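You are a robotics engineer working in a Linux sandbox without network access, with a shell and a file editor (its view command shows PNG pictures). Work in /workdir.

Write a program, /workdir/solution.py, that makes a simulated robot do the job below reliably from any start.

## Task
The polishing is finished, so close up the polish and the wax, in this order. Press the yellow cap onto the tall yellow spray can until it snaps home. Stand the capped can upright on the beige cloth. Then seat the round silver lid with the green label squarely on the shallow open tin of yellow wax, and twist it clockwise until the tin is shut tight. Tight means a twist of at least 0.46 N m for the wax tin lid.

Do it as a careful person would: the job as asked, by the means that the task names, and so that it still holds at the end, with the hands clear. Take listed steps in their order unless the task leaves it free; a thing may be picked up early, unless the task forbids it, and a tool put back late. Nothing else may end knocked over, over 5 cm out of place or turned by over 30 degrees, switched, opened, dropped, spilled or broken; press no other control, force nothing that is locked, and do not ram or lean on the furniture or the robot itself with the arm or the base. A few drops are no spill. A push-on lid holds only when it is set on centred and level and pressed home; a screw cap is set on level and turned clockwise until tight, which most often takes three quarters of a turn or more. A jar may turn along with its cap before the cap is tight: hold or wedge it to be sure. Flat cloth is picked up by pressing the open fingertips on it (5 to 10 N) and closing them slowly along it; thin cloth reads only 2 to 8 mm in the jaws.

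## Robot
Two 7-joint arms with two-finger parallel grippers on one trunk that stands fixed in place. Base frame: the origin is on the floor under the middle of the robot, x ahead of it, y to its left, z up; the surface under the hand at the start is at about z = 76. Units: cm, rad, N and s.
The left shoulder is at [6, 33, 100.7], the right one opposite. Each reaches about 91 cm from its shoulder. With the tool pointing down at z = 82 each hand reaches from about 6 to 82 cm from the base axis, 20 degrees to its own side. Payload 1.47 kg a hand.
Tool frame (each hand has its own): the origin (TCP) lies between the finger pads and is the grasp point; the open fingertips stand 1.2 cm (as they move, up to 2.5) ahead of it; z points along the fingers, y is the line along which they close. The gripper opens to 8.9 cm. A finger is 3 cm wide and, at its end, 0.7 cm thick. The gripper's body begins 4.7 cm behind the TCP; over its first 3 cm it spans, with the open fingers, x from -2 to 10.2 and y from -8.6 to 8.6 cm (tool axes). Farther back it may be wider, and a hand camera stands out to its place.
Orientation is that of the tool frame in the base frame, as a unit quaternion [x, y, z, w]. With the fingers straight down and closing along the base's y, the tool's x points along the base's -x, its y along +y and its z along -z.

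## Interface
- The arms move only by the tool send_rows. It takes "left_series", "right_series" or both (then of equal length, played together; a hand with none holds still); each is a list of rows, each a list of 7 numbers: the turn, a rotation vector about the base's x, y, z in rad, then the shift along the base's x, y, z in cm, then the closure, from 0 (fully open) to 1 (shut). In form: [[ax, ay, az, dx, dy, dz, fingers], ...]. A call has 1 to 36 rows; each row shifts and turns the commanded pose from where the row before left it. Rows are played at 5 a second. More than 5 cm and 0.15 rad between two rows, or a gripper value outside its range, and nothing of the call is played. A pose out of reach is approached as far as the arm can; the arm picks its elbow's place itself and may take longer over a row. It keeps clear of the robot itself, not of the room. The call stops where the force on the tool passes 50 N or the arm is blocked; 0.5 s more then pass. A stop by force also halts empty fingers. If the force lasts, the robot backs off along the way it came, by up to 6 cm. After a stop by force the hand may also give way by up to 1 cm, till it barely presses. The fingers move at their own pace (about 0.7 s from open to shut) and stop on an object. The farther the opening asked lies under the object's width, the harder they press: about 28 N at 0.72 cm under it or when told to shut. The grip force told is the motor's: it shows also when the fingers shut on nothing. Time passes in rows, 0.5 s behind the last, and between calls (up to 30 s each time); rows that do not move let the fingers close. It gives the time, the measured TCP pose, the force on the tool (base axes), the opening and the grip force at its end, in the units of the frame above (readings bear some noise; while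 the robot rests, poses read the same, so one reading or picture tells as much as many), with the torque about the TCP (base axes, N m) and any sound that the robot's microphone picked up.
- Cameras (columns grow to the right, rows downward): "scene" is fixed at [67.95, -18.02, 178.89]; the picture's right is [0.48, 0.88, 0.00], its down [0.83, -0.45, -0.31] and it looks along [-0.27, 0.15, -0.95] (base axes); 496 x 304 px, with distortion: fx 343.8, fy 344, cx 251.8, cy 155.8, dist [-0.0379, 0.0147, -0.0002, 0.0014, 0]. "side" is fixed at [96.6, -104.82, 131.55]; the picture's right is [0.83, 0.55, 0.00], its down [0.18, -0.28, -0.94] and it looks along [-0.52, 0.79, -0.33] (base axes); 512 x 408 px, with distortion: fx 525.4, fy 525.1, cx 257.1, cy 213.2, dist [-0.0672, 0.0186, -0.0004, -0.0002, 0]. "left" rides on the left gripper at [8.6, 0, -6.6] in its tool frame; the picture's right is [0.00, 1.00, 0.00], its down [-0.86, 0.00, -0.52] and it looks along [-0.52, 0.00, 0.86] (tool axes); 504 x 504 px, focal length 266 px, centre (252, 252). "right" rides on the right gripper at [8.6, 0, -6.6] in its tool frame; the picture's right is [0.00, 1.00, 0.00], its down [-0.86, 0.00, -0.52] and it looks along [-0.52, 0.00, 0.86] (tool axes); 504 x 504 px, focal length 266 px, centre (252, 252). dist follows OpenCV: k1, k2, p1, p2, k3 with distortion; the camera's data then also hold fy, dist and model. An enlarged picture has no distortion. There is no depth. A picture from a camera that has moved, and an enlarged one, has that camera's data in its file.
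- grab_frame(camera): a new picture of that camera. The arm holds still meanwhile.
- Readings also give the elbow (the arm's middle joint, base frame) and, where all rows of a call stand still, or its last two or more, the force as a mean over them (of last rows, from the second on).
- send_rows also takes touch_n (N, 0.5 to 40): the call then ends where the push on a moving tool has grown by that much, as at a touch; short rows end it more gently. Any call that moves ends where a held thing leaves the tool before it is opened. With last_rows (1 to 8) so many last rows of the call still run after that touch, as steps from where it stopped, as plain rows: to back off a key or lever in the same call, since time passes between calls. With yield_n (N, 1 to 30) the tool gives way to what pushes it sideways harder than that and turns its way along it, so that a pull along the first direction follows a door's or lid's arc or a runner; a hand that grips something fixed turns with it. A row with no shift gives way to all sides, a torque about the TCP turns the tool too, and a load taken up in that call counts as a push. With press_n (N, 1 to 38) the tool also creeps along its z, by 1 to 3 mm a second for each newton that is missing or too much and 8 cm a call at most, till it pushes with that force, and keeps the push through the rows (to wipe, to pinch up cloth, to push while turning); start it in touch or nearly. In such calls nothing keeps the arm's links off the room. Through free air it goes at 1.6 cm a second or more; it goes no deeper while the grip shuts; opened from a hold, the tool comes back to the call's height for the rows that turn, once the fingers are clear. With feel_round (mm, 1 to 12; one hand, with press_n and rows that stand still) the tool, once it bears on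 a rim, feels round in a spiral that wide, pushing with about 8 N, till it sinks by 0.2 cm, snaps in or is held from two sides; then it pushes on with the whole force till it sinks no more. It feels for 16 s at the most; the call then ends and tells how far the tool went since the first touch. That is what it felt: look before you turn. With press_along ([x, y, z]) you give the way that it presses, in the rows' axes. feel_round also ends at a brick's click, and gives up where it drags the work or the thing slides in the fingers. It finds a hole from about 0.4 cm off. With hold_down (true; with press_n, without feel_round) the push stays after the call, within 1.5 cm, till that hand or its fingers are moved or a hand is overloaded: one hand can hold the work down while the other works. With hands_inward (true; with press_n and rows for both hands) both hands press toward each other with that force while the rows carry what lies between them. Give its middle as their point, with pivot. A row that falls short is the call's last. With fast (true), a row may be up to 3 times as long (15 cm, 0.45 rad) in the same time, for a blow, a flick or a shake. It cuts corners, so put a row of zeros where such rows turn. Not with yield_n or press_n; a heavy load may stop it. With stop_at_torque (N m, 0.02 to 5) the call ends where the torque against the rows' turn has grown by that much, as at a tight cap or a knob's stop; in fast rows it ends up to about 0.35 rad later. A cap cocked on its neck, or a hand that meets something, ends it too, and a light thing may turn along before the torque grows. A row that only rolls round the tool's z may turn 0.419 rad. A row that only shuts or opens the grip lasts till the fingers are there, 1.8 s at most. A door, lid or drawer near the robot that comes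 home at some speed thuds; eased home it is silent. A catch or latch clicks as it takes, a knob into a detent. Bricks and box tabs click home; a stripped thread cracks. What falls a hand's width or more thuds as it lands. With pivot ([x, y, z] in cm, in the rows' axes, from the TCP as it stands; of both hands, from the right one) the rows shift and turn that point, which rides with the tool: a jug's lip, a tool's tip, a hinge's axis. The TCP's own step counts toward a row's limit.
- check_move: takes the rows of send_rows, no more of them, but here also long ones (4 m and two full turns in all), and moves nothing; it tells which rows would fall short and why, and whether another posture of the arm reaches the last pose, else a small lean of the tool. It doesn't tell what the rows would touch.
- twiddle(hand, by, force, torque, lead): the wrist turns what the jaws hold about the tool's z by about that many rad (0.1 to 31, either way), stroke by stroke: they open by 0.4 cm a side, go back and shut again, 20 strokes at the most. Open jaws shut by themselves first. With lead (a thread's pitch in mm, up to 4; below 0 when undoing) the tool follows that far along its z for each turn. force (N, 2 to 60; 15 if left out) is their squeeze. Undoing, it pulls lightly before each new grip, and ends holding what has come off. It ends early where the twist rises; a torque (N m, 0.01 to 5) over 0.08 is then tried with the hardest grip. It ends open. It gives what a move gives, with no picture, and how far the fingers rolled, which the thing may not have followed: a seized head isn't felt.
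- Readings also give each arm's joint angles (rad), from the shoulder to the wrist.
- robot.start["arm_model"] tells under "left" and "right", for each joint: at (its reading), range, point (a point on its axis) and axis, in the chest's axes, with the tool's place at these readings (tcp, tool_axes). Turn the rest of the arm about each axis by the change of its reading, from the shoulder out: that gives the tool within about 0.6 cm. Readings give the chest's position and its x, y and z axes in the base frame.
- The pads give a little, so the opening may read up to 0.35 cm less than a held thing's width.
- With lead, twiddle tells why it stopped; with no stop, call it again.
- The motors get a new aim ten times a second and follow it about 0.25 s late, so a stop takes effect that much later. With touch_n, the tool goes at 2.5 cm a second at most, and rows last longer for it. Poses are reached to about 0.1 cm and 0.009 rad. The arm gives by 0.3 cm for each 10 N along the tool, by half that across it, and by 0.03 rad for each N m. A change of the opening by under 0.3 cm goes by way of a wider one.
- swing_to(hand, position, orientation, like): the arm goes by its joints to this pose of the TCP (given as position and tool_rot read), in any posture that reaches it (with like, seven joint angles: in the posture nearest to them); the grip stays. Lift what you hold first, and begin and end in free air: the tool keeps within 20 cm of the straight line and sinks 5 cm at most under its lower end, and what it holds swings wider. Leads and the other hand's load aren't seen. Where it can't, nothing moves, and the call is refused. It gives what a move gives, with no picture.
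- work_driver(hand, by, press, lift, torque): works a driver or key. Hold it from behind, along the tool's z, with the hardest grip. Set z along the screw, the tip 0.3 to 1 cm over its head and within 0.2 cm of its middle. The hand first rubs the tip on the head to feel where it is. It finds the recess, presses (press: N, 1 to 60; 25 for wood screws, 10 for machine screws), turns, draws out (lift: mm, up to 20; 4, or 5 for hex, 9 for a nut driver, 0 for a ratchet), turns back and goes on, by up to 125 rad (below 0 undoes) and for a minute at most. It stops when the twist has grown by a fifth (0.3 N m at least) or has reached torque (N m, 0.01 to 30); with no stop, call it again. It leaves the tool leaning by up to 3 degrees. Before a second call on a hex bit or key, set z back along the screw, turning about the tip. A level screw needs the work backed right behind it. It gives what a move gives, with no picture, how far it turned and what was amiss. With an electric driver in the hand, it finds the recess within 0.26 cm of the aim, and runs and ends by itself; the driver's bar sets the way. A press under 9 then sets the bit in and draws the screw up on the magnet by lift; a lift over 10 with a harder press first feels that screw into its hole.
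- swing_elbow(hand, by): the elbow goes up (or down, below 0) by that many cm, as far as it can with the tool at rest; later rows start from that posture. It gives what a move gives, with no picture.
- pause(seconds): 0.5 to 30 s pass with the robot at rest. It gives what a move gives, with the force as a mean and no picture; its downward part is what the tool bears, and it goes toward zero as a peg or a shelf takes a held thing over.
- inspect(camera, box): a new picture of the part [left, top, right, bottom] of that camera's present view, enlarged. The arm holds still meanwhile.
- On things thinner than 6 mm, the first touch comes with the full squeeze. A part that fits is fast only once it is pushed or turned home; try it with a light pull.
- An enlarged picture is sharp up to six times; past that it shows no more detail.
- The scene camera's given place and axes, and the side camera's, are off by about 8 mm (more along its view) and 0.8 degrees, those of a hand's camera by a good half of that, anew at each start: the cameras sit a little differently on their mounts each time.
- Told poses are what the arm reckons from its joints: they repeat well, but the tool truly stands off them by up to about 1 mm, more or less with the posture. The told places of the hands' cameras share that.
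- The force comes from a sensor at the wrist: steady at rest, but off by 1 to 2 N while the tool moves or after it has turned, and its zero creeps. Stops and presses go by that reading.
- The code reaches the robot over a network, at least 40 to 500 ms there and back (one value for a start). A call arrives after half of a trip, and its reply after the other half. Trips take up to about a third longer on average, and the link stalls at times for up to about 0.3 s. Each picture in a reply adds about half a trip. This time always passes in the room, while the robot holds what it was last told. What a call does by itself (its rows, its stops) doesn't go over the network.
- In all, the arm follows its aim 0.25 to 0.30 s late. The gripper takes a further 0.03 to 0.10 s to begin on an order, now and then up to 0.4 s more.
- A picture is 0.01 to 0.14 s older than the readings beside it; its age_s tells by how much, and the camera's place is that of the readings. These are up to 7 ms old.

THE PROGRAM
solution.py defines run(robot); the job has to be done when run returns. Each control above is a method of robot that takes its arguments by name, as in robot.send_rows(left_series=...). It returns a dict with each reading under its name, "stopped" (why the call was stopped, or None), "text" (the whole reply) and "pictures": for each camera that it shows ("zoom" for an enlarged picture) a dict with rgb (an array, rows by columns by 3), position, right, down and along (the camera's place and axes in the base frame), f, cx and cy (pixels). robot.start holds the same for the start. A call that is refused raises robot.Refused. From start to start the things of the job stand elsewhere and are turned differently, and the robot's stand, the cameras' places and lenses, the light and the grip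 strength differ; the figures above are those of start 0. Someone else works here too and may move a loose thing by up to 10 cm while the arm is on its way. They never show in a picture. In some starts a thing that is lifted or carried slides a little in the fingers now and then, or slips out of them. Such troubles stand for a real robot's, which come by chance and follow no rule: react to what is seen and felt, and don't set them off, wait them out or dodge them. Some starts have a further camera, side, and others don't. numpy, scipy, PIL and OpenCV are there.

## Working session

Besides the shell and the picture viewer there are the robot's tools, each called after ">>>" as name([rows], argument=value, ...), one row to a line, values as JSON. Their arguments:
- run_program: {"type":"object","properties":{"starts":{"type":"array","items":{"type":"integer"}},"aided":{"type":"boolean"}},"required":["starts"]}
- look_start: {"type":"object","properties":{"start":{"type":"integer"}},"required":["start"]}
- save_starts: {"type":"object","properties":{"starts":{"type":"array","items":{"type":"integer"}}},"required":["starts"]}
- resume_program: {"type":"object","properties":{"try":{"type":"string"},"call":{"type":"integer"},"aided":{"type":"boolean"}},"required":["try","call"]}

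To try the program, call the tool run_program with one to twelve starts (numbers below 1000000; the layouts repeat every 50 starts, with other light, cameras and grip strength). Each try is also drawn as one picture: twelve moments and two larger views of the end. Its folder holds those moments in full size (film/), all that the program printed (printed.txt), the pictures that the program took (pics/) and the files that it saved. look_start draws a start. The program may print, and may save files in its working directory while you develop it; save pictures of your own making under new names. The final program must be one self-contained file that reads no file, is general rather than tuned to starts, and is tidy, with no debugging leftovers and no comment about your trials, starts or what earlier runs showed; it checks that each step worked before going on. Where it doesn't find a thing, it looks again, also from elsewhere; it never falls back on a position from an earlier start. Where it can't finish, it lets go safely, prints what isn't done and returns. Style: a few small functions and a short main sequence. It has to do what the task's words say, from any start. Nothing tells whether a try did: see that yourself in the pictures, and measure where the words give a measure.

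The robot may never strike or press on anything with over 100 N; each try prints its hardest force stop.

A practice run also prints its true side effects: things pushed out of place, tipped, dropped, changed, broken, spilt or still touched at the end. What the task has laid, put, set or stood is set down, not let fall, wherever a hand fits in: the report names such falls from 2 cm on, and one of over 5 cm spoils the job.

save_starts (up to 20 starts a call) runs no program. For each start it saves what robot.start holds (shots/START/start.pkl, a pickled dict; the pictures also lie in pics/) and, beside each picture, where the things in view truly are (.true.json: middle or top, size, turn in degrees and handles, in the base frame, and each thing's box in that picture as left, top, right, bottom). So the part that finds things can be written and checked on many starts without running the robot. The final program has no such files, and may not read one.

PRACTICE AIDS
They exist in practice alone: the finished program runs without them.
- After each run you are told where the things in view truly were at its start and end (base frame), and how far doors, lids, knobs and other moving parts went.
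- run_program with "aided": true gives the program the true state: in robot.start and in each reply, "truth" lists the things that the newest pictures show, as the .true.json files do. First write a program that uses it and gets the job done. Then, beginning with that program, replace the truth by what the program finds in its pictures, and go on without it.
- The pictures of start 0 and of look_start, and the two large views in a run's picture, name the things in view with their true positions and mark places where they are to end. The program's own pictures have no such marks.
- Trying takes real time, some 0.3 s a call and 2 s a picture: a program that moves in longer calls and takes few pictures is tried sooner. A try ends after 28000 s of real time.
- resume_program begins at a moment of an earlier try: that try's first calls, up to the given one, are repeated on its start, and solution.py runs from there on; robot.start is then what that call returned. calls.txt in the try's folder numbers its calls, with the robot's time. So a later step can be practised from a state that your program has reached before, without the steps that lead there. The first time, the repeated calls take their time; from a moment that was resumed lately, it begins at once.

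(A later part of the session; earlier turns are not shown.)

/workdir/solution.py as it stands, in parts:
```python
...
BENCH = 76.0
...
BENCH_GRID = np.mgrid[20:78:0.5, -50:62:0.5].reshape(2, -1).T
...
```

```bash
cd /workdir && cat src/d_job.py; cat runs/060_start142/pics/009_right.json; ls tools; nproc
```

```text
# ---------------------------------------------------------------- finding, picking and placing

SURVEY = ((38, -25), (38, -8), (38, 10), (38, 26), (38, 44))
FURTHER_SURVEY = ((54, 40), (28, 32), (54, 18), (28, -2), (56, -8), (56, -32))
CELLS = np.moveaxis(np.mgrid[23.0:78, -50:62], 0, -1)
CLUTTER_Z = BENCH + 5       # how high unknown things on the bench are taken to be
FLAT_Z = BENCH + 1.6        # likewise for flat things, which may have been shifted onto bare bench
HAND_ROOM = 12.0            # how far the tall can has to be from the cap for the hand to get at it
SAG = 2.5                   # further room over other things, in case a held thing slides down
SQUARE = np.pi / 2          # a yaw square to the bench, and so clear of the corners of the lid's stand
LEAN = 0.34                 # how far the hand can lean to its camera's side near the bench
PITCHES = (-LEAN, np.pi / 2 - LEAN)
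YAWS = np.arange(2, 51) * np.pi / 30


class Bench:
    """The two hands and what they know of the things on the bench."""

    def __init__(self, robot):
        self.robot, self.sounds = robot, []
        self.known = np.zeros(CELLS.shape[:2], bool)   # bare bench, or under a thing of the job
        self.hands = self.right, self.left = [Hand(robot, name, self.sounds) for name in ("right", "left")]
        self.open_can, self.capped_can, self.cap, self.tin, self.lid, self.cloth = make_things()
        self.stand = Thing("lid's stand", 4.3, 0.0)
        self.easy_yaw = SQUARE

    @property
    def capped(self):
        return self.sounds[-1:] == ["snap"]

    def obstacles(self, *but):
        polish = [self.open_can, self.cap] if self.capped_can.centre is None else [self.capped_can]
        return [thing for thing in (*polish, self.tin, self.lid, self.stand)
                if thing.centre is not None and thing not in but]

    def twin(self, thing):
        """Of the open can and its cap the other one, if its place is known."""
        other = {self.cap: self.open_can, self.open_can: self.cap}.get(thing)
        return other if other and other.centre is not None else None

    def use(self, hand):
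        """Get the other hand out of this one's way."""
        other = self.left if hand is self.right else self.right
        if apart(other.aim, other.home) > 1:
            other.travel(other.home)
        return hand

    def hand_for(self, point, lying=False):
        """The right hand as far as it reaches, but the nearer one for a thing that lies."""
        in_reach = apart(point, self.right.shoulder) < 64 or point[1] < 10
        return self.use(self.right if point[1] < 0 or (in_reach and not lying) else self.left)

    def tour(self, places):
        """Pictures from high over these places, taken as they are asked for."""
        for place in places:
            hand = self.hand_for(place)
            hand.travel(hand.within_reach(pose_at(place, 111, 0.2 * hand.side)))
            yield hand.look()

    def examine(self, thing, guess):
        """Look at a likely place from all sides; tells whether the thing is there, and notes how it rests."""
        hand = self.hand_for(guess.centre, guess.lying)
        views = hand.look_round(guess)
        if not hand.calibrated:
            score, guess = rate(views, guess, thing.motions, calibrate=True, first=2.0)
            hand.calibrated = score > SEEN
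            hand.mount *= hand.calibrated
        axes = (UP, -UP, *thing.fallen) if thing is self.cap else [guess.axis]
        score, guess = best(rate(views, guess.turned(axis), thing.motions) for axis in axes)
        loose_score, loose = rate(views, guess, TUMBLE)
        if loose_score > (1.4 if loose.axis @ guess.axis > np.cos(0.05) else 1.1) * score:
            score, guess = loose_score, loose
        if score > SEEN:
            thing.centre, thing.axis = guess.centre, guess.axis
        return score > SEEN

    def search(self, thing, places=()):
        """Look for the thing near where it was last seen, then from over these places."""
        last = [] if thing.centre is None else [thing.centre[:2] - (7, 0)]
        for view in self.tour([*last, *places]):
            if self.twin(thing):
                view.hide_thing(self.twin(thing), 0.3)
            for axes in ([UP], thing.fallen):
                score, guess = best(sightings(view, thing, axes))
                if score > 0.7 * SEEN and self.examine(thing, guess):
                    return True
        return False

    def find(self, thing):
        if not self.search(thing, SURVEY + FURTHER_SURVEY):
            if thing is self.capped_can:
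                self.sounds.clear()   # the cap may have come off unheard
            raise Impasse(f"the {thing.name} is nowhere to be seen")
        if thing is self.lid and thing.upright and thing.centre[2] > CLUTTER_Z:
            self.stand.height = thing.top - thing.height - BENCH
            self.stand.centre = np.r_[thing.centre[:2], BENCH + self.stand.height / 2]

    def spot(self, view, thing):
        """Bring the thing's place up to date from one picture; tells whether it is seen."""
        score, guess = rate([view], thing, thing.motions, 0.5 if thing.rings else 1.0, first=0.6)
        if score < 1.5 * SEEN or not thing.rings:
            nearby = [(0.9 * rating, other) for rating, other in sightings(view, thing, [thing.axis])
                      if apart(other.centre, thing.centre) < 14]
            score, guess = best([(score, guess), *nearby])
        if score > SEEN:
            trust = 1 if apart(guess.centre, thing.centre) > 0.35 else 0.35
            thing.centre, thing.axis = thing.centre + trust * (guess.centre - thing.centre), guess.axis
        return score > SEEN

    def handiness(self, hand, pose, thing):
        """Rates a pose for handling the thing: clear of the others, and with the wrist at ease."""
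        others = [other for other in self.obstacles(thing) if apart(other.centre, pose) > 2]
        points = rotation(pose).apply(hand_points(OPEN)) + pose[:3]
        in_clutter = np.mean(~self.known[cell_of(points)] & (points[:, 2] < CLUTTER_Z + GAP))
        strain = 0.05 * abs(pose[3] - self.easy_yaw * hand.side) + 0.2 * abs(pose[4])
        strain += apart(pose, hand.within_reach(pose))
        return min(clearance([pose], OPEN, others), 1.5) - strain - 3 * abs(pose[4]) * in_clutter

    def grip_pose(self, hand, thing):
        """A grip that closes level, and from which the thing can be turned upright."""
        point = thing.centre + thing.axis * thing.grip * (thing.axis[2] > 0.7)
        heading = np.arctan2(thing.axis[1], thing.axis[0])
        yaws = hand.side * YAWS if abs(thing.axis[2]) > 0.993 else hand.wrap(heading + np.array([0, np.pi]))
        pitches = [0] if thing.upright else LEAN * np.arange(-1, 2.1, 0.5)
        heights = point[2] + np.array([0, 2] if thing is self.cap and thing.upright else [0])
        poses = [pose_at(point, max(z, BENCH + 1.55 + 1.5 * abs(pitch)), yaw, pitch)
                 for z, yaw, pitch in product(heights, yaws, pitches)]

        def merit(pose):
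            pitch = righting_pitch(rotation(pose).inv().apply(thing.axis))
            awkward = 0.3 * abs(pitch) + abs(pitch - np.clip(pitch, *PITCHES)) + 0.4 * (pose[2] in heights[1:])
            return self.handiness(hand, pose, thing) - awkward

        return max(poses, key=merit)

    def reach_round(self, hand, thing, grip):
        """Bring the open fingers to a grip; from the side if the thing nearly fills them, so as not to land on it."""
        way = [grip]
        if 2 * thing.radius > OPEN - 1:
            aside = 3.5 * np.array([np.cos(grip[3]), np.sin(grip[3]), 0, 0, 0, 0])
            way.insert(0, max((grip - aside, grip + aside), key=lambda pose: self.handiness(hand, pose, thing)))
        hand.move(np.r_[way[0][:2], thing.top + 2.2, grip[3:]])
        for pose in way:
            if hand.move(pose, 0.3, touch_n=4) and np.abs(hand.pose - pose).max() > 0.3:
                self.easy_yaw = 3 * SQUARE - self.easy_yaw   # the next try is at right angles to this one
                raise Setback(f"the fingers met something on the way round the {thing.name}")

    def pick(self, hand, thing):
        self.use(hand).jaws(0)
        for _ in range(4):
            grip, before = self.grip_pose(hand, thing), thing.centre
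            hand.travel(np.r_[grip[:2], thing.top + 3, grip[3:]])
            if not self.spot(hand.look(), thing):
                break
            if apart(before, thing.centre) < 0.6:
                grip[:2] += (thing.centre - before)[:2]
                self.reach_round(hand, thing, grip)
                return hand.grip(thing)
        raise Setback(f"the {thing.name} is not where it was")

    def chart(self, views):
        """Note where the bench is bare, or will be once the things of the job are taken away."""
        for view, thing in product(views, self.obstacles()):
            view.hide_thing(thing, 1.5)
        points = np.dstack([CELLS, np.full(CELLS.shape[:2], BENCH)])
        bare = np.array([view.sample("bare", view.project(points))[..., 0] for view in views])
        looks = np.isfinite(bare).sum(0)
        self.known = np.nansum(bare, axis=0) > 0.7 * looks
        for thing in self.obstacles():
            self.known |= apart(CELLS, thing.centre) < thing.radius + np.where(looks, 3, 10)

    def carrying_path(self, hand, goal):
        """Poses that take the held thing to a goal round other things, or just over them."""
        thing, offset, others = hand.held, hand.grasp[0], self.obstacles(hand.held)
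        on_cloth = self.cloth.centre is not None and apart(CELLS, self.cloth.centre) < 15
        spare = room_in(self.known | on_cloth) - thing.radius
        ground = np.where(spare < 0.5, CLUTTER_Z, FLAT_Z)
        for other in others:
            under = apart(CELLS, other.centre) < other.radius + thing.radius + GAP
            ground[under] = np.maximum(ground[under], other.top + SAG)
        cost, end = ground - FLAT_Z + 10 * (spare < 0.5) + (spare < 2.5), goal[:3] + rotation(goal).apply(offset)
        if ground[cell_of(end)] > FLAT_Z:   # what stands at the goal may have been shifted
            near = apart(CELLS, end) < 16
            cost[near], ground[near] = 0, np.maximum(ground[near], ground[cell_of(end)])
        way = cheapest_way(gaussian_filter(cost, 0.8), thing.centre, end)
        count = int(max(len(way) / 1.3, np.abs(goal - hand.aim)[3:].sum() / 0.1)) + 2
        way = resample(way, np.arange(len(way)), np.linspace(0, len(way) - 1, count))
        poses = np.array([pose_at(place, ground[cell_of(place)] + GAP + thing.height / 2, *angles, offset)
                          for place, angles in zip(way, np.linspace(hand.aim[3:5], goal[3:5], count))])
        poses[:, 2] += [lift_to_clear(pose, hand.width, others) for pose in poses]
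        poses[-1, 2] = max(poses[-1, 2], goal[2])
        index = np.arange(count)
        poses[:, 2] = (poses[:, 2] - 2.0 * np.abs(index - index[:, None])).max(1)
        return poses

    def carry(self, hand, place, yaw, foot_z=BENCH):
        """Bring the held thing upright over a place, checking the grasp on the way; gives the view from there."""
        guard = dict(touch_n=0.65 * CAN_WEIGHT) if hand.held.heavy else {}
        for _ in range(30):
            path = self.carrying_path(hand, placing_pose(hand, place, foot_z, yaw))
            if abs(path[0, 2] - hand.aim[2]) > 0.5:
                hand.to_height(path[0, 2], 1.0)
                hand.check_load()
            leg = np.array_split(path, len(path) // 22 + 1)[0]
            stopped = hand.send(leg, **guard)
            hand.check_load()
            view = hand.look()
            if len(leg) == len(path) and not stopped:
                return view
        raise Setback(f"no way was found for the {hand.held.name}")

    def carry_over(self, hand, target, choose_yaw, foot_z):
        """Carry the held thing over a target, following the target if it has been moved; gives the yaw."""
        for _ in range(4):
            before, yaw = target.centre, choose_yaw()
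            views = (self.carry(hand, before, hand.wrap(yaw + turn * hand.side), foot_z + turn)
                     for turn in (0, 1.6, 3.2))
            if not any(self.spot(view, target) for view in views):
                break
            if apart(before, target.centre) < 1.2:
                if abs(hand.aim[3] - yaw) > 0.1:
                    self.carry(hand, target.centre, yaw, foot_z)
                return yaw
        raise Setback(f"the {target.name} is not where it was")

    def touch_down(self, hand, place, foot_z, touch_n):
        """Lower the held thing till it bears on something, which is expected at foot_z."""
        goal = placing_pose(hand, place, foot_z, hand.aim[3])
        hand.move(np.r_[goal[:2], max(hand.aim[2], goal[2] + 1), goal[3:]], 0.5, 0.05)
        if not hand.lower(goal[2] - 1.8, touch_n):
            raise Setback(f"nothing was felt under the {hand.held.name}")
        if hand.pose[2] > goal[2] + (4 if hand.holds_across else 1.5):
            hand.look()   # it may only have slid down in the fingers
            raise Setback(f"the {hand.held.name} met something too high up")

    def free_spot(self, hand):
        """A near patch of bare bench for the held thing that the right hand reaches too."""
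        thing = hand.held
        gaps = [apart(CELLS, other.centre) - other.radius - 1 for other in self.obstacles(thing)]
        if self.twin(thing):
            gaps.append(apart(CELLS, self.twin(thing).centre) + thing.radius - HAND_ROOM)
        spare = np.min([room_in(self.known), *gaps], axis=0) - thing.radius
        good = (spare > 2) & (np.maximum(apart(CELLS, hand.shoulder), apart(CELLS, self.right.shoulder)) < 62.5)
        if not good.any():
            raise Setback(f"there is no free place for the {thing.name}")
        cost = apart(CELLS, thing.centre) - 4 * np.minimum(spare, 4 if thing.upright else 7)
        return CELLS[good][cost[good].argmin()]

    def release_pose(self, hand, spot):
        """A handy pose to let go in; a thing laid on its side is turned to suit the next grip as well."""
        def merit(pose):
            tilt = righting_pitch(hand.grasp[1]) - pose[4]
            next_grip = np.r_[pose[:3], hand.wrap(pose[3] + np.pi * (tilt < 0)), -LEAN, 0] if abs(tilt) > 0.8 else pose
            return self.handiness(hand, pose, hand.held) + self.handiness(hand, next_grip, hand.held)

        return max((placing_pose(hand, spot, BENCH, yaw) for yaw in hand.side * YAWS), key=merit)

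    def put_down(self, hand):
        """Stand the held thing on a free patch of the bench."""
        can, cap = self.capped_can, self.cap
        if hand.held is can and not self.capped:   # only the cap is in the hand, and the can is under it
            self.open_can.centre = np.r_[can.centre[:2], BENCH + self.open_can.height / 2]
            cap.centre, cap.axis, can.centre = can.centre + can.axis * (can.height - cap.height) / 2, can.axis, None
            hand.hold(cap)
        spot = self.free_spot(hand)
        pose = self.release_pose(hand, spot)
        if pose[4] > 2 * LEAN:   # by way of a swing, or the wrist may hang under the hand
            hand.travel(hand.high_over(pose))
        self.carry(hand, spot, pose[3])
        self.known[cell_of(spot)] = False   # stays so if something is met there
        self.touch_down(hand, spot, BENCH, 5)
        self.known[cell_of(spot)] = True
        hand.jaws(0)
        hand.rise()

    def make_ready(self, thing, shift=False):
        """Find the thing, and see that it stands upright and free within reach of the right hand."""
        for _ in range(4):
            self.find(thing)
            if thing is self.cap and apart(thing.centre, self.open_can.centre) < HAND_ROOM:
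                self.make_ready(self.open_can, shift=True)
            if thing is self.open_can and room_in(self.known)[cell_of(thing.centre)] < thing.radius:
                shift = True   # only on the bare bench does it stand straight enough to be capped
            hand = self.hand_for(thing.centre, thing.lying)
            if hand is self.right and thing.upright and not shift:
                return
            self.pick(hand, thing)
            self.put_down(hand)
            shift = False
        raise Setback(f"the {thing.name} could not be stood up")


def cell_of(points):
    index = np.rint(np.asarray(points)[..., :2] - CELLS[0, 0]).astype(int)
    return tuple(np.clip(index, 0, np.array(CELLS.shape[:2]) - 1).T)


def room_in(free):
    """For each cell, how far it is from the nearest one that is not free."""
    return distance_transform_edt(np.pad(free, 1))[1:-1, 1:-1]


def cheapest_way(cost, start, goal):
    """A smooth line of places from start to goal, short and over cells that cost little."""
    steps = np.array([[1.4, 1, 1.4], [1, 99, 1], [1.4, 1, 1.4]])
    cost = cost + 0.03 * (apart(CELLS, start) + apart(CELLS, goal) - apart(start, goal))
    total = np.full(cost.shape, 1e6)
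    total[cell_of(goal)] = 0
    for _ in range(sum(cost.shape)):
        total = np.minimum(total, grey_erosion(total, structure=-steps) + cost)
    cells, padded = [cell_of(start)], np.pad(total, 1, constant_values=1e7)
    while total[cells[-1]] > 0:
        i, j = cells[-1]
        di, dj = np.unravel_index((padded[i:i + 3, j:j + 3] + steps).argmin(), (3, 3))
        cells.append((i + di - 1, j + dj - 1))
    way = gaussian_filter1d([CELLS[cell] for cell in cells], 1.5, axis=0, mode="nearest")
    return np.vstack([start[:2], way[1:-1], goal[:2]])


def righting_pitch(axis):
    """The pitch that stands a thing upright whose axis, in the tool frame, is this."""
    return (np.arctan2(axis[0], -axis[2]) + 2.4) % (2 * np.pi) - 2.4


def placing_pose(hand, place, foot_z, yaw):
    """The pose that has the held thing upright over a place, or on its side if the hand may not lean that far."""
    thing, (offset, axis) = hand.held, hand.grasp
    pitch = righting_pitch(axis)
    excess = pitch - np.clip(pitch, *PITCHES)
    topples = abs(excess) > 0.7 * np.arctan2(thing.radius, thing.height / 2)
    pitch = np.clip(pitch - topples * np.sign(excess) * np.pi / 2, *PITCHES)
    placed = replace(thing, axis=rotation(pose_at(place, 0, yaw, pitch)).apply(axis))
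    return pose_at(place, foot_z + placed.half_height, yaw, pitch, offset)


{"position": [29.4, 11.79, 117.62], "right": [0.1971, 0.9804, -0.0004], "down": [0.838, -0.1683, 0.519], "along": [0.5087, -0.1027, -0.8548], "f": 266.1, "cx": 252.0, "cy": 252.0, "age_s": 0.027}base.py
build.sh
clothb.py
cocked.py
data.py
expo.py
falsecap.py
gain.py
gain2.py
gdata.py
green.py
green2.py
gtest.py
known.py
l.sh
lidfalse.py
log.sh
lying.py
montage.py
moved.py
off.py
plan.py
r.sh
s.sh
seat.py
sheet.py
show.py
sub.py
t.sh
t2.py
t3.py
t4.py
t5.py
t_cal.py
t_fit.py
t_free.py
t_shape.py
t_shape2.py
tr.py
turn.py
tw.py
undef.py
under.py
vis0.py
weight.py
2
```

```bash
cd /workdir && cat > tools/cast.py <<'EOF'
import sys, glob, json, os; sys.path.insert(0, '.')
from solution import *
from PIL import Image
def load(p):
    d = json.load(open(p[:-4] + '.json')); d['rgb'] = np.array(Image.open(p).convert('RGB')); return d
def bench_colour(d, grid):
    axes = np.array([d['right'], d['down'], d['along']]).T
    local = (grid - d['position']) @ axes
    px = local[:, :2] / np.maximum(local[:, 2:], .5) * d['f'] + [d['cx'], d['cy']]
    ok = (px[:, 0] > 0) & (px[:, 0] < 503) & (px[:, 1] > 0) & (px[:, 1] < 300)
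    px = px[ok].astype(int)
    v = np.log(cv2.GaussianBlur(d['rgb'].astype(np.float32), (0, 0), 2)[px[:, 1], px[:, 0]] + 1)
    return np.median(v[:, 0] - v[:, 1]), np.median(v[:, 2] - v[:, 1]), np.exp(np.median(v[:, 1])), ok.sum()
if __name__ == '__main__':
    grid = np.c_[BENCH_GRID, np.full(len(BENCH_GRID), BENCH)][::3]
    seen = {}
    for r in sorted(glob.glob('runs/0[3-9]*')):
        s = r.split('start')[1]
        for cam in ('left', 'right'):
            ps = sorted(glob.glob(f'{r}/pics/*_{cam}.png'))
            if len(ps) > 2 and os.path.basename(ps[0]).startswith('000') and int(os.path.basename(ps[1])[:3]) < 12:
                seen[s, cam] = [bench_colour(load(p), grid) for p in ps[:3]]
    for k, v in sorted(seen.items(), key=lambda kv: kv[1][1][0]):
        print(k, ' | '.join('%.3f %.3f %3.0f %d' % x for x in v))
    a = np.array([v[1] for v in seen.values()])
    print(len(a), np.median(a, 0), a.std(0))
EOF
python3 tools/cast.py > exp/cast.txt; head -8 exp/cast.txt; echo ...; tail -14 exp/cast.txt; sort -k9 -n exp/cast.txt | head -4;  sort -k9 -n exp/cast.txt | tail -4
```

```text
('119', 'right') -0.043 0.022  84 4428 | -0.044 0.030  94 4870 | -0.047 0.034 105 4662
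('110', 'right') -0.039 0.042  85 4298 | -0.040 0.048  95 4839 | -0.045 0.054  98 4655
('119', 'left') -0.048 0.038  78 5929 | -0.037 0.032 101 3459 | -0.049 0.047  88 4403
('140', 'right') -0.030 0.018 104 5250 | -0.032 0.021 106 4875 | -0.032 0.020 113 4675
('135', 'left') -0.015 0.017  93 5777 | -0.010 0.011  97 3451 | -0.020 0.024  87 4398
('116', 'right') -0.006 -0.003  73 4186 | -0.007 -0.004  66 4860 | -0.009 -0.001  72 4676
('99', 'right') -0.004 0.023  90 5221 | -0.004 0.027  93 4830 | -0.005 0.024 109 4639
('75', 'left') -0.009 0.003  87 4463 | -0.003 0.001 101 3491 | -0.012 0.006  88 4429
...
('120', 'right') 0.087 -0.050  76 4326 | 0.088 -0.052  78 4847 | 0.086 -0.052  86 4668
('42', 'right') 0.089 -0.068  90 4588 | 0.090 -0.070  88 4861 | 0.088 -0.066  89 4670
('109', 'left') 0.083 -0.049  89 5382 | 0.091 -0.057  89 3471 | 0.085 -0.046  85 4411
('143', 'right') 0.094 -0.058  73 6201 | 0.093 -0.058  78 4856 | 0.091 -0.057  85 4649
('106', 'right') 0.101 -0.046  84 4425 | 0.100 -0.043  77 4868 | 0.099 -0.046  90 4650
('86', 'right') 0.104 -0.036  71 4772 | 0.101 -0.026  67 4864 | 0.098 -0.034  85 4665
('145', 'left') 0.097 -0.067  87 4821 | 0.103 -0.071 101 3488 | 0.096 -0.059  93 4432
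('107', 'left') 0.103 -0.048  82 4873 | 0.103 -0.047  80 3433 | 0.100 -0.044  74 4411
('81', 'right') 0.106 -0.068  80 5926 | 0.110 -0.064  76 4862 | 0.109 -0.068  78 4672
('141', 'left') 0.112 -0.051  78 5307 | 0.113 -0.048  85 3457 | 0.108 -0.045  83 4442
('120', 'left') 0.120 -0.075  82 5247 | 0.121 -0.075  94 3428 | 0.118 -0.067  81 4368
('84', 'right') 0.139 -0.071  87 5570 | 0.140 -0.067  91 4881 | 0.137 -0.065  91 4640
('142', 'right') 0.294 -0.160  75 4473 | 0.294 -0.163  77 4843 | 0.292 -0.158  77 4653
168 [ 5.25635481e-02 -3.23100090e-02  8.66957588e+01  4.15650000e+03] [3.59172059e-02 3.02738507e-02 1.15273061e+01 6.93833107e+02]
('142', 'right') 0.294 -0.160  75 4473 | 0.294 -0.163  77 4843 | 0.292 -0.158  77 4653
('125', 'right') 0.092 -0.106  85 4938 | 0.087 -0.095  88 4828 | 0.088 -0.099  94 4637
('147', 'left') 0.066 -0.095  85 5830 | 0.066 -0.091  93 3471 | 0.063 -0.088  96 4413
('144', 'left') 0.061 -0.067  92 4389 | 0.071 -0.085  93 3471 | 0.061 -0.063  93 4414
('46', 'right') 0.033 0.033  84 4684 | 0.027 0.040  89 4858 | 0.029 0.037  88 4637
('180', 'left') 0.005 0.037 120 5443 | 0.007 0.042 126 3456 | 0.003 0.051 115 4397
('110', 'right') -0.039 0.042  85 4298 | -0.040 0.048  95 4839 | -0.045 0.054  98 4655
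168 [ 5.25635481e-02 -3.23100090e-02  8.66957588e+01  4.15650000e+03] [3.59172059e-02 3.02738507e-02 1.15273061e+01 6.93833107e+02]
```

```bash
cd /workdir && cat src/e_steps.py; cat src/z_dev.py
```

```text
# ---------------------------------------------------------------- the steps

CAP_SEAT = BENCH + 16.4   # height of the cap's rim when it is home
LID_SEAT = BENCH + 1.75   # height of the lid's rim where its thread begins
FINGERTIP = (1.4, 0, 2.5)  # the edge of the shut fingers that is lowest when they lean
TIGHT = 0.64              # N m; the 0.46 asked for, with the drag of pressing and the wrists' error
PRESSES = (24, 32)        # N a hand: the least and the most with which the tin is pinned
ARM_MOMENT = 1800         # N cm; an outstretched arm stalls if it is loaded with much more
STROKE = 0.7              # rad


def survey(bench):
    """Note roughly where the things are and where the bench is bare; the tin serves to calibrate the camera."""
    views = list(bench.tour(SURVEY[::-1]))
    for thing in (bench.tin, bench.lid, bench.cap, bench.open_can):
        score, guess = best(pair for view in views for pair in sightings(view, thing))
        if score > SEEN:
            thing.centre, thing.axis = guess.centre, guess.axis
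    bench.find(bench.tin)
    bench.find(bench.lid)
    bench.chart(views)


def set_cap_on(bench):
    hand, can, cap, capped = bench.right, bench.open_can, bench.cap, bench.capped_can
    bench.make_ready(can)
    bench.make_ready(cap)
    bench.pick(hand, cap)
    try:
        bench.carry_over(hand, can, lambda: -SQUARE, can.top + GAP + SAG)
        bench.touch_down(hand, can.centre, CAP_SEAT, 4)
    finally:   # a cap that slips may land on the can too
        capped.centre, capped.axis = np.r_[can.centre[:2], BENCH + capped.height / 2], UP
    hand.jaws(0)
    hand.travel(pose_at(can.centre, CLEAR_Z, -SQUARE))
    if not bench.spot(hand.look(), capped):
        raise Setback("the cap is not on the can")


def press_cap_home(bench):
    hand, can = bench.right, bench.capped_can
    hand.travel(pose_at(can.centre, can.top + 2, -SQUARE, -0.05, FINGERTIP))
    hand.jaws(1)
    if hand.to_height(can.top + 1.5, 0.12, touch_n=3) and hand.pose[2] < can.top + 3:   # a cocked cap stands higher
        hand.send([hand.aim] * 18, press_n=27)
    hand.to_height(CLEAR_Z, 0.2)


def cap_on_can(views, cap, can):
    """The best rated guess at how the cap sits on the can, straight or cocked."""
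    neck = np.r_[can.centre[:2], CAP_SEAT - 1.4]
    return best(rate(views, replace(cap, axis=axis, centre=neck + 4.4 * axis), TUMBLE)
                for axis in (UP, *arc(np.sin(0.4), np.cos(0.4))))


def pull_at_cap(bench):
    """Try a cap that made no sound; if the can does not come along, the cap is taken off for a fresh start."""
    hand, can, cap = bench.use(bench.right), bench.capped_can, bench.cap
    score, guess = cap_on_can(hand.look_round(can), cap, can)
    if score < SEEN:
        return
    cap.centre, cap.axis = guess.centre, guess.axis
    bench.pick(hand, cap)
    hand.to_height(hand.aim[2] + 1.2, 0.3)
    if hand.bears_weight():
        bench.sounds.append("snap")
        hand.lower(hand.aim[2] - 2, 5)
        hand.jaws(0)
    else:
        bench.put_down(hand)


def cap_the_can(bench):
    can = bench.capped_can
    bench.cloth.centre = None    # the can is stood on the cloth after this, wherever it is now
    if can.centre is not None:   # the cap may be on it already
        if bench.search(can) and can.upright:
            press_cap_home(bench)
        if not bench.capped:
            pull_at_cap(bench)
    if not bench.capped:
        can.centre = None
        set_cap_on(bench)
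        press_cap_home(bench)
    if not bench.capped:
        raise Setback("the cap did not snap home")


def find_cloth(bench):
    cloth, found = bench.cloth, []
    last = [] if cloth.centre is None else [cloth.centre]
    for view in bench.tour([*last, *FURTHER_SURVEY[::-1], *SURVEY]):
        view.hide_thing(bench.capped_can, 0.5)
        found += [pair for pair in sightings(view, cloth) if apart(pair[1].centre, bench.right.shoulder) < 75]
        score, guess = best(found)
        if score > 0.8:
            break
    if score < 2 * SEEN:
        raise Impasse("the cloth is nowhere to be seen")
    cloth.centre = guess.centre


def is_on_cloth(bench):
    can, cloth = bench.capped_can, bench.cloth
    return bench.capped and can.upright and cloth.centre is not None and apart(can.centre, cloth.centre) < 3


def stand_can_on_cloth(bench):
    hand, can, cloth = bench.right, bench.capped_can, bench.cloth
    if not bench.capped:
        cap_the_can(bench)
    bench.make_ready(can)
    if not is_on_cloth(bench):
        find_cloth(bench)
        bench.pick(hand, can)
        bench.carry_over(hand, cloth, lambda: -SQUARE, FLAT_Z + GAP)
        bench.touch_down(hand, cloth.centre, BENCH + 0.3, 8)
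        hand.jaws(0)
        bench.find(can)
    if not is_on_cloth(bench):
        raise Setback("the can does not stand capped on the cloth")


def is_seated(lid):
    return lid.axis[2] > np.cos(0.052) and -0.55 < lid.centre[2] - lid.height / 2 - LID_SEAT < 0.12


def room_to_turn(bench, yaw):
    """The yaws, clockwise from this one, through which the open hand can turn over the tin."""
    def is_clear(turned):
        pose = pose_at(bench.tin.centre, LID_SEAT + 0.6, turned)
        return clearance([pose], OPEN, bench.obstacles(bench.lid, bench.tin)) > 0

    return list(takewhile(is_clear, yaw - np.arange(0, 2.35, 0.1)))


def seat_the_lid(bench):
    """Set the lid on the tin and run it down its thread as far as the fingers have room."""
    hand, lid, tin = bench.right, bench.lid, bench.tin
    bench.make_ready(lid)
    if not is_seated(lid) and apart(lid.centre, tin.centre) < lid.radius:   # it lies askew on the tin
        bench.pick(hand, lid)
        bench.put_down(hand)
        bench.make_ready(lid)
    if not is_seated(lid):
        bench.find(tin)
        bench.pick(hand, lid)
        yaw = bench.carry_over(hand, tin, lambda: max(-YAWS[:32], key=lambda yaw: len(room_to_turn(bench, yaw))),
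                               tin.top + 7)
        bench.touch_down(hand, tin.centre, LID_SEAT, 3)
        hand.send([hand.aim] * 6, press_n=7)
        rim = lid.centre[2] - lid.height / 2
        hand.send([hand.aim, *(placing_pose(hand, lid.centre, rim, turned) for turned in room_to_turn(bench, yaw))],
                  press_n=7)
        hand.jaws(0)
        bench.find(lid)
    if not is_seated(lid):
        raise Setback("the lid does not sit squarely on the tin")
    tin.centre = np.r_[lid.centre[:2], tin.centre[2]]


def fingertip_pose(hand, centre, angle, z, radius=3.7):
    """The shut fingers, leaning outward, with their tip on the lid's top on this hand's side."""
    place = centre[:2] + hand.side * radius * np.array([-np.sin(angle), np.cos(angle)])
    return pose_at(place, z, hand.side * 1.5 * np.pi + angle, -LEAN, FINGERTIP)


def move_fingertips(bench, path, press=0):
    """Move both hands through (angle, z, radius) round the lid; gives the twist that they feel about it."""
    centre = bench.lid.centre
    right, left = poses = [[fingertip_pose(hand, centre, *point) for point in path] for hand in bench.hands]
    options = dict(press_n=press, press_along=[0, 0, -1]) if press else {}
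    reply = bench.robot.send_rows(**bench.right.series(right), **bench.left.series(left), **options)
    for hand, way in zip(bench.hands, poses):
        hand.arrived(reply, way[-1])
    if reply["stopped"] or "out of reach" in reply["text"]:
        raise Setback("the hands were held up at the lid")
    return sum(np.cross(hand.pose[:3] - centre, hand.force)[2] / 100 + hand.torque[2] for hand in bench.hands)


def twist_once(bench, start, press):
    """Press on the lid, which pins the tin to the bench, and turn it clockwise.

    Gives the most twist felt, and whether a stop ended the stroke.
    """
    z = bench.lid.top
    move_fingertips(bench, np.linspace((start, z + 5.5), (start, z + 0.5), 6))
    zero = move_fingertips(bench, [(start, z + 0.5)] * 3)
    twist, angle, stopped = zero, start, False
    touch, *stages = np.linspace(10, press, 4).tolist()   # in stages, so as not to overshoot
    try:
        move_fingertips(bench, [(start, z + 0.5)] * 10, touch)
        z = bench.right.pose[2] + rotation(bench.right.pose).apply(FINGERTIP)[2]
        for stage in stages:
            move_fingertips(bench, [(start, z)] * 4, stage)
        while twist - zero < TIGHT + 0.08 and start - angle < STROKE - 0.05:
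            angle -= 0.1
            twist = max(twist, move_fingertips(bench, [(angle + 0.05, z)] + [(angle, z)] * 3, stages[-1]))
    except Setback:
        stopped = True
    zero = max(zero, move_fingertips(bench, [*np.linspace((angle, z), (angle, z + 3.2), 8), *[(angle, z + 3.2)] * 3]))
    move_fingertips(bench, np.linspace((angle, z + 3, 3.7), (start, z + 6.5, 6), 8))
    return twist - zero, stopped


def tighten_the_lid(bench):
    lid = bench.lid

    def room(start):
        poses = [fingertip_pose(hand, lid.centre, start - turn, lid.top)
                 for hand in bench.hands for turn in np.linspace(0, STROKE, 5)]
        return min(clearance(poses, 0, bench.obstacles(lid, bench.tin)), 1.0) - 0.2 * abs(start - STROKE / 2)

    seat_the_lid(bench)
    start = max(np.linspace(-0.05, 0.75, 9), key=room)
    for hand in bench.hands:
        hand.jaws(1)
        hand.travel(fingertip_pose(hand, lid.centre, start, CLEAR_Z - 3, 9))
    move_fingertips(bench, np.linspace((start, CLEAR_Z - 3, 6), (start, lid.top + 6.5, 6), 8))
    press = np.clip(ARM_MOMENT / max(apart(lid.centre, hand.shoulder) for hand in bench.hands), *PRESSES)
    for _ in range(9):
        before = lid.centre
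        if not bench.spot(bench.right.look(), lid) or apart(before, lid.centre) > 1.5:
            raise Setback("the tin is not where it was")
        lid.centre[2] = before[2]
        twist, stopped = twist_once(bench, start, press)
        if twist > TIGHT:
            move_fingertips(bench, np.linspace((start, lid.top + 7, 6), (start, CLEAR_Z - 3, 7), 8))
            return
        if stopped:
            press = max(press - 3, PRESSES[0])
    raise Impasse("the lid does not get tight")


def let_go(bench):
    """Put down what is held, and take the hands up and clear."""
    for hand in bench.hands * 4:
        with suppress(Setback, bench.robot.Refused):
            if hand.held:
                bench.put_down(hand)
    for hand in bench.hands:
        with suppress(Setback, bench.robot.Refused):
            if hand.held:
                hand.lower(BENCH, 5)
        with suppress(Setback, bench.robot.Refused):
            if hand.width > 0.5:
                hand.jaws(0)
            hand.rise()
    for hand in bench.hands:
        with suppress(Setback, bench.robot.Refused):
            hand.travel(hand.home)
            hand.jaws(0)


def attempt(step, bench):
    """Do a step, beginning it anew after each setback; tells whether it got done."""
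    patience = 12
    while patience > 0:
        try:
            step(bench)
            return True
        except (Setback, bench.robot.Refused) as setback:
            print(f"Setback: {setback}")
            patience -= 4 if isinstance(setback, Impasse) else 1
            let_go(bench)
    return False


def run(robot):
    bench = Bench(robot)
    steps = [survey, cap_the_can, stand_can_on_cloth, tighten_the_lid,
             stand_can_on_cloth]   # the last only looks, unless the can has been moved meanwhile
    while steps and attempt(steps[0], bench):
        steps.pop(0)
    let_go(bench)
    undone = dict.fromkeys(step.__name__.replace("_", " ") for step in steps)
    print("Not done: " + ", ".join(undone) if undone else "Done.")


# ======================= development harness
import pickle, traceback, functools
np.set_printoptions(suppress=True, precision=2, linewidth=200)
NAMES = {'spray can': 'furniture polish can', 'capped can': 'furniture polish can', 'yellow cap': 'lid', 'wax tin': 'wax tin', 'tin lid': 'wax tin lid', 'cloth': 'polishing cloth'}
TRUTH, DATA, LIMIT = {}, [], [650]
class Spy:
    def __init__(s, robot): s.r, s.start, s.Refused, s.t = robot, robot.start, robot.Refused, 0
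    def __getattr__(s, name):
        def call(**kw):
            s.t += 1; assert s.t < LIMIT[0], 'call limit'
            rep = getattr(s.r, name)(**kw)
            TRUTH.update({o['name']: o for o in rep.get('truth') or []})
            if name in ('send_rows', 'swing_to', 'pause', 'swing_elbow'):
                extra = [l[:170].split('; the commanded')[0] for l in rep['text'].split('\n') if not l.startswith(('left_', 'right_', 'chest', 'time_s', 'left joints', 'right joints', 'stops so far'))]
                for n in ('right', 'left'):
                    if n + '_series' in kw or kw.get('hand') == n:
                        a = (Rotation.from_quat(rep[n + '_tool_rot']) * DOWN.inv()).as_euler('ZYX')
                        print('  ', n[0], rep['time_s'], np.r_[rep[n + '_position'], a], 'f', np.array(rep[n + '_contact_force']), 't', np.array(rep[n + '_wrist_torque']), 'w', rep[n + '_gripper_width'], rep[n + '_grasp_force'],
                              *[f'{k}={v}' for k, v in kw.items() if k.endswith(('_n', 'round'))], 'q', np.array(rep[n + '_joint angles']), *extra)
            return rep
        return call
def describe(t):
    if t is None or t.centre is None: return 'none'
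    o = TRUTH.get(NAMES.get(t.name)); s = f"{t.name} {t.centre} tilt {np.degrees(np.arccos(np.clip(t.axis[2], -1, 1))):.1f}"
    if t.axis[2] < 0.99: s += f' {t.axis}'
    return s + (f" ERR {t.centre - o['centre']} true tilt {o.get('tilt')}" if o else '')
def traced(owner, name, show):
    f = owner[name] if isinstance(owner, dict) else getattr(owner, name)
    @functools.wraps(f)
    def g(*a, **k):
        try: r = f(*a, **k)
        except Setback:
            if name == 'check_grasp': print('#', name, show(None, *a))
            raise
        print('#', name, show(r, *a)); return r
    if isinstance(owner, dict): owner[name] = g
    else: setattr(owner, name, g)
LAST = [0]
_best = best
def best(rated):
    r = _best(rated); LAST[0] = round(float(r[0]), 2); return r
_rate = rate
def rate(*a, **k):
    r = _rate(*a, **k); LAST[1:] = [round(float(r[0]), 2)]; return r
_view_of = Hand.view_of
def view_of(self, reply, camera):
    v = _view_of(self, reply, camera); picture = reply['pictures'][camera]
    if 'heard' in reply['text']: print('# PICTURE', re.findall('heard:.*', reply['text']))
    DATA.append(dict(tag=traceback.extract_stack()[-3].name, hand=self.name, pic=dict(picture, position=v.origin), pose=self.pose.copy(), width=self.width, mount=self.mount, truth=dict(TRUTH), held=self.held and (self.held.name, self.held.centre, self.held.axis)))
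    return v
Hand.view_of = view_of
traced(Bench, 'examine', lambda r, b, t, g, *a: f'p{len(DATA) - 1} {r} {LAST} {describe(t if r else g)}')
traced(Bench, 'spot', lambda r, b, v, t: f'p{len(DATA) - 1} {r} {LAST} {describe(t)}')
traced(Bench, 'free_spot', lambda r, *a: r)
traced(Hand, 'check_grasp', lambda r, h, v: f'p{len(DATA) - 1} {LAST[0]} {h.grasp.ravel()[[0, 2, 3]]} {describe(h.held)}')
traced(globals(), 'move_fingertips', lambda r, *a: f"{r:.2f} " + (f"tin {TRUTH['wax tin']['yaw']} lid {TRUTH['wax tin lid']['yaw']}" if TRUTH else ''))
traced(globals(), 'twist_once', lambda r, *a: f'{r[0]:.2f}')
traced(globals(), 'find_cloth', lambda r, b: f'p{len(DATA) - 1} {LAST} {describe(b.cloth)}')
traced(globals(), 'survey', lambda r, b: f'{describe(b.cap)}; {describe(b.open_can)} mount {b.right.mount}')
_run = run
def run(robot):
    try: (globals().get('experiment') or _run)(Spy(robot))
    except Exception: print('# CRASH', traceback.format_exc())
    pickle.dump(DATA, open('data.pkl', 'wb'))
    print(' ' * 3000)
```

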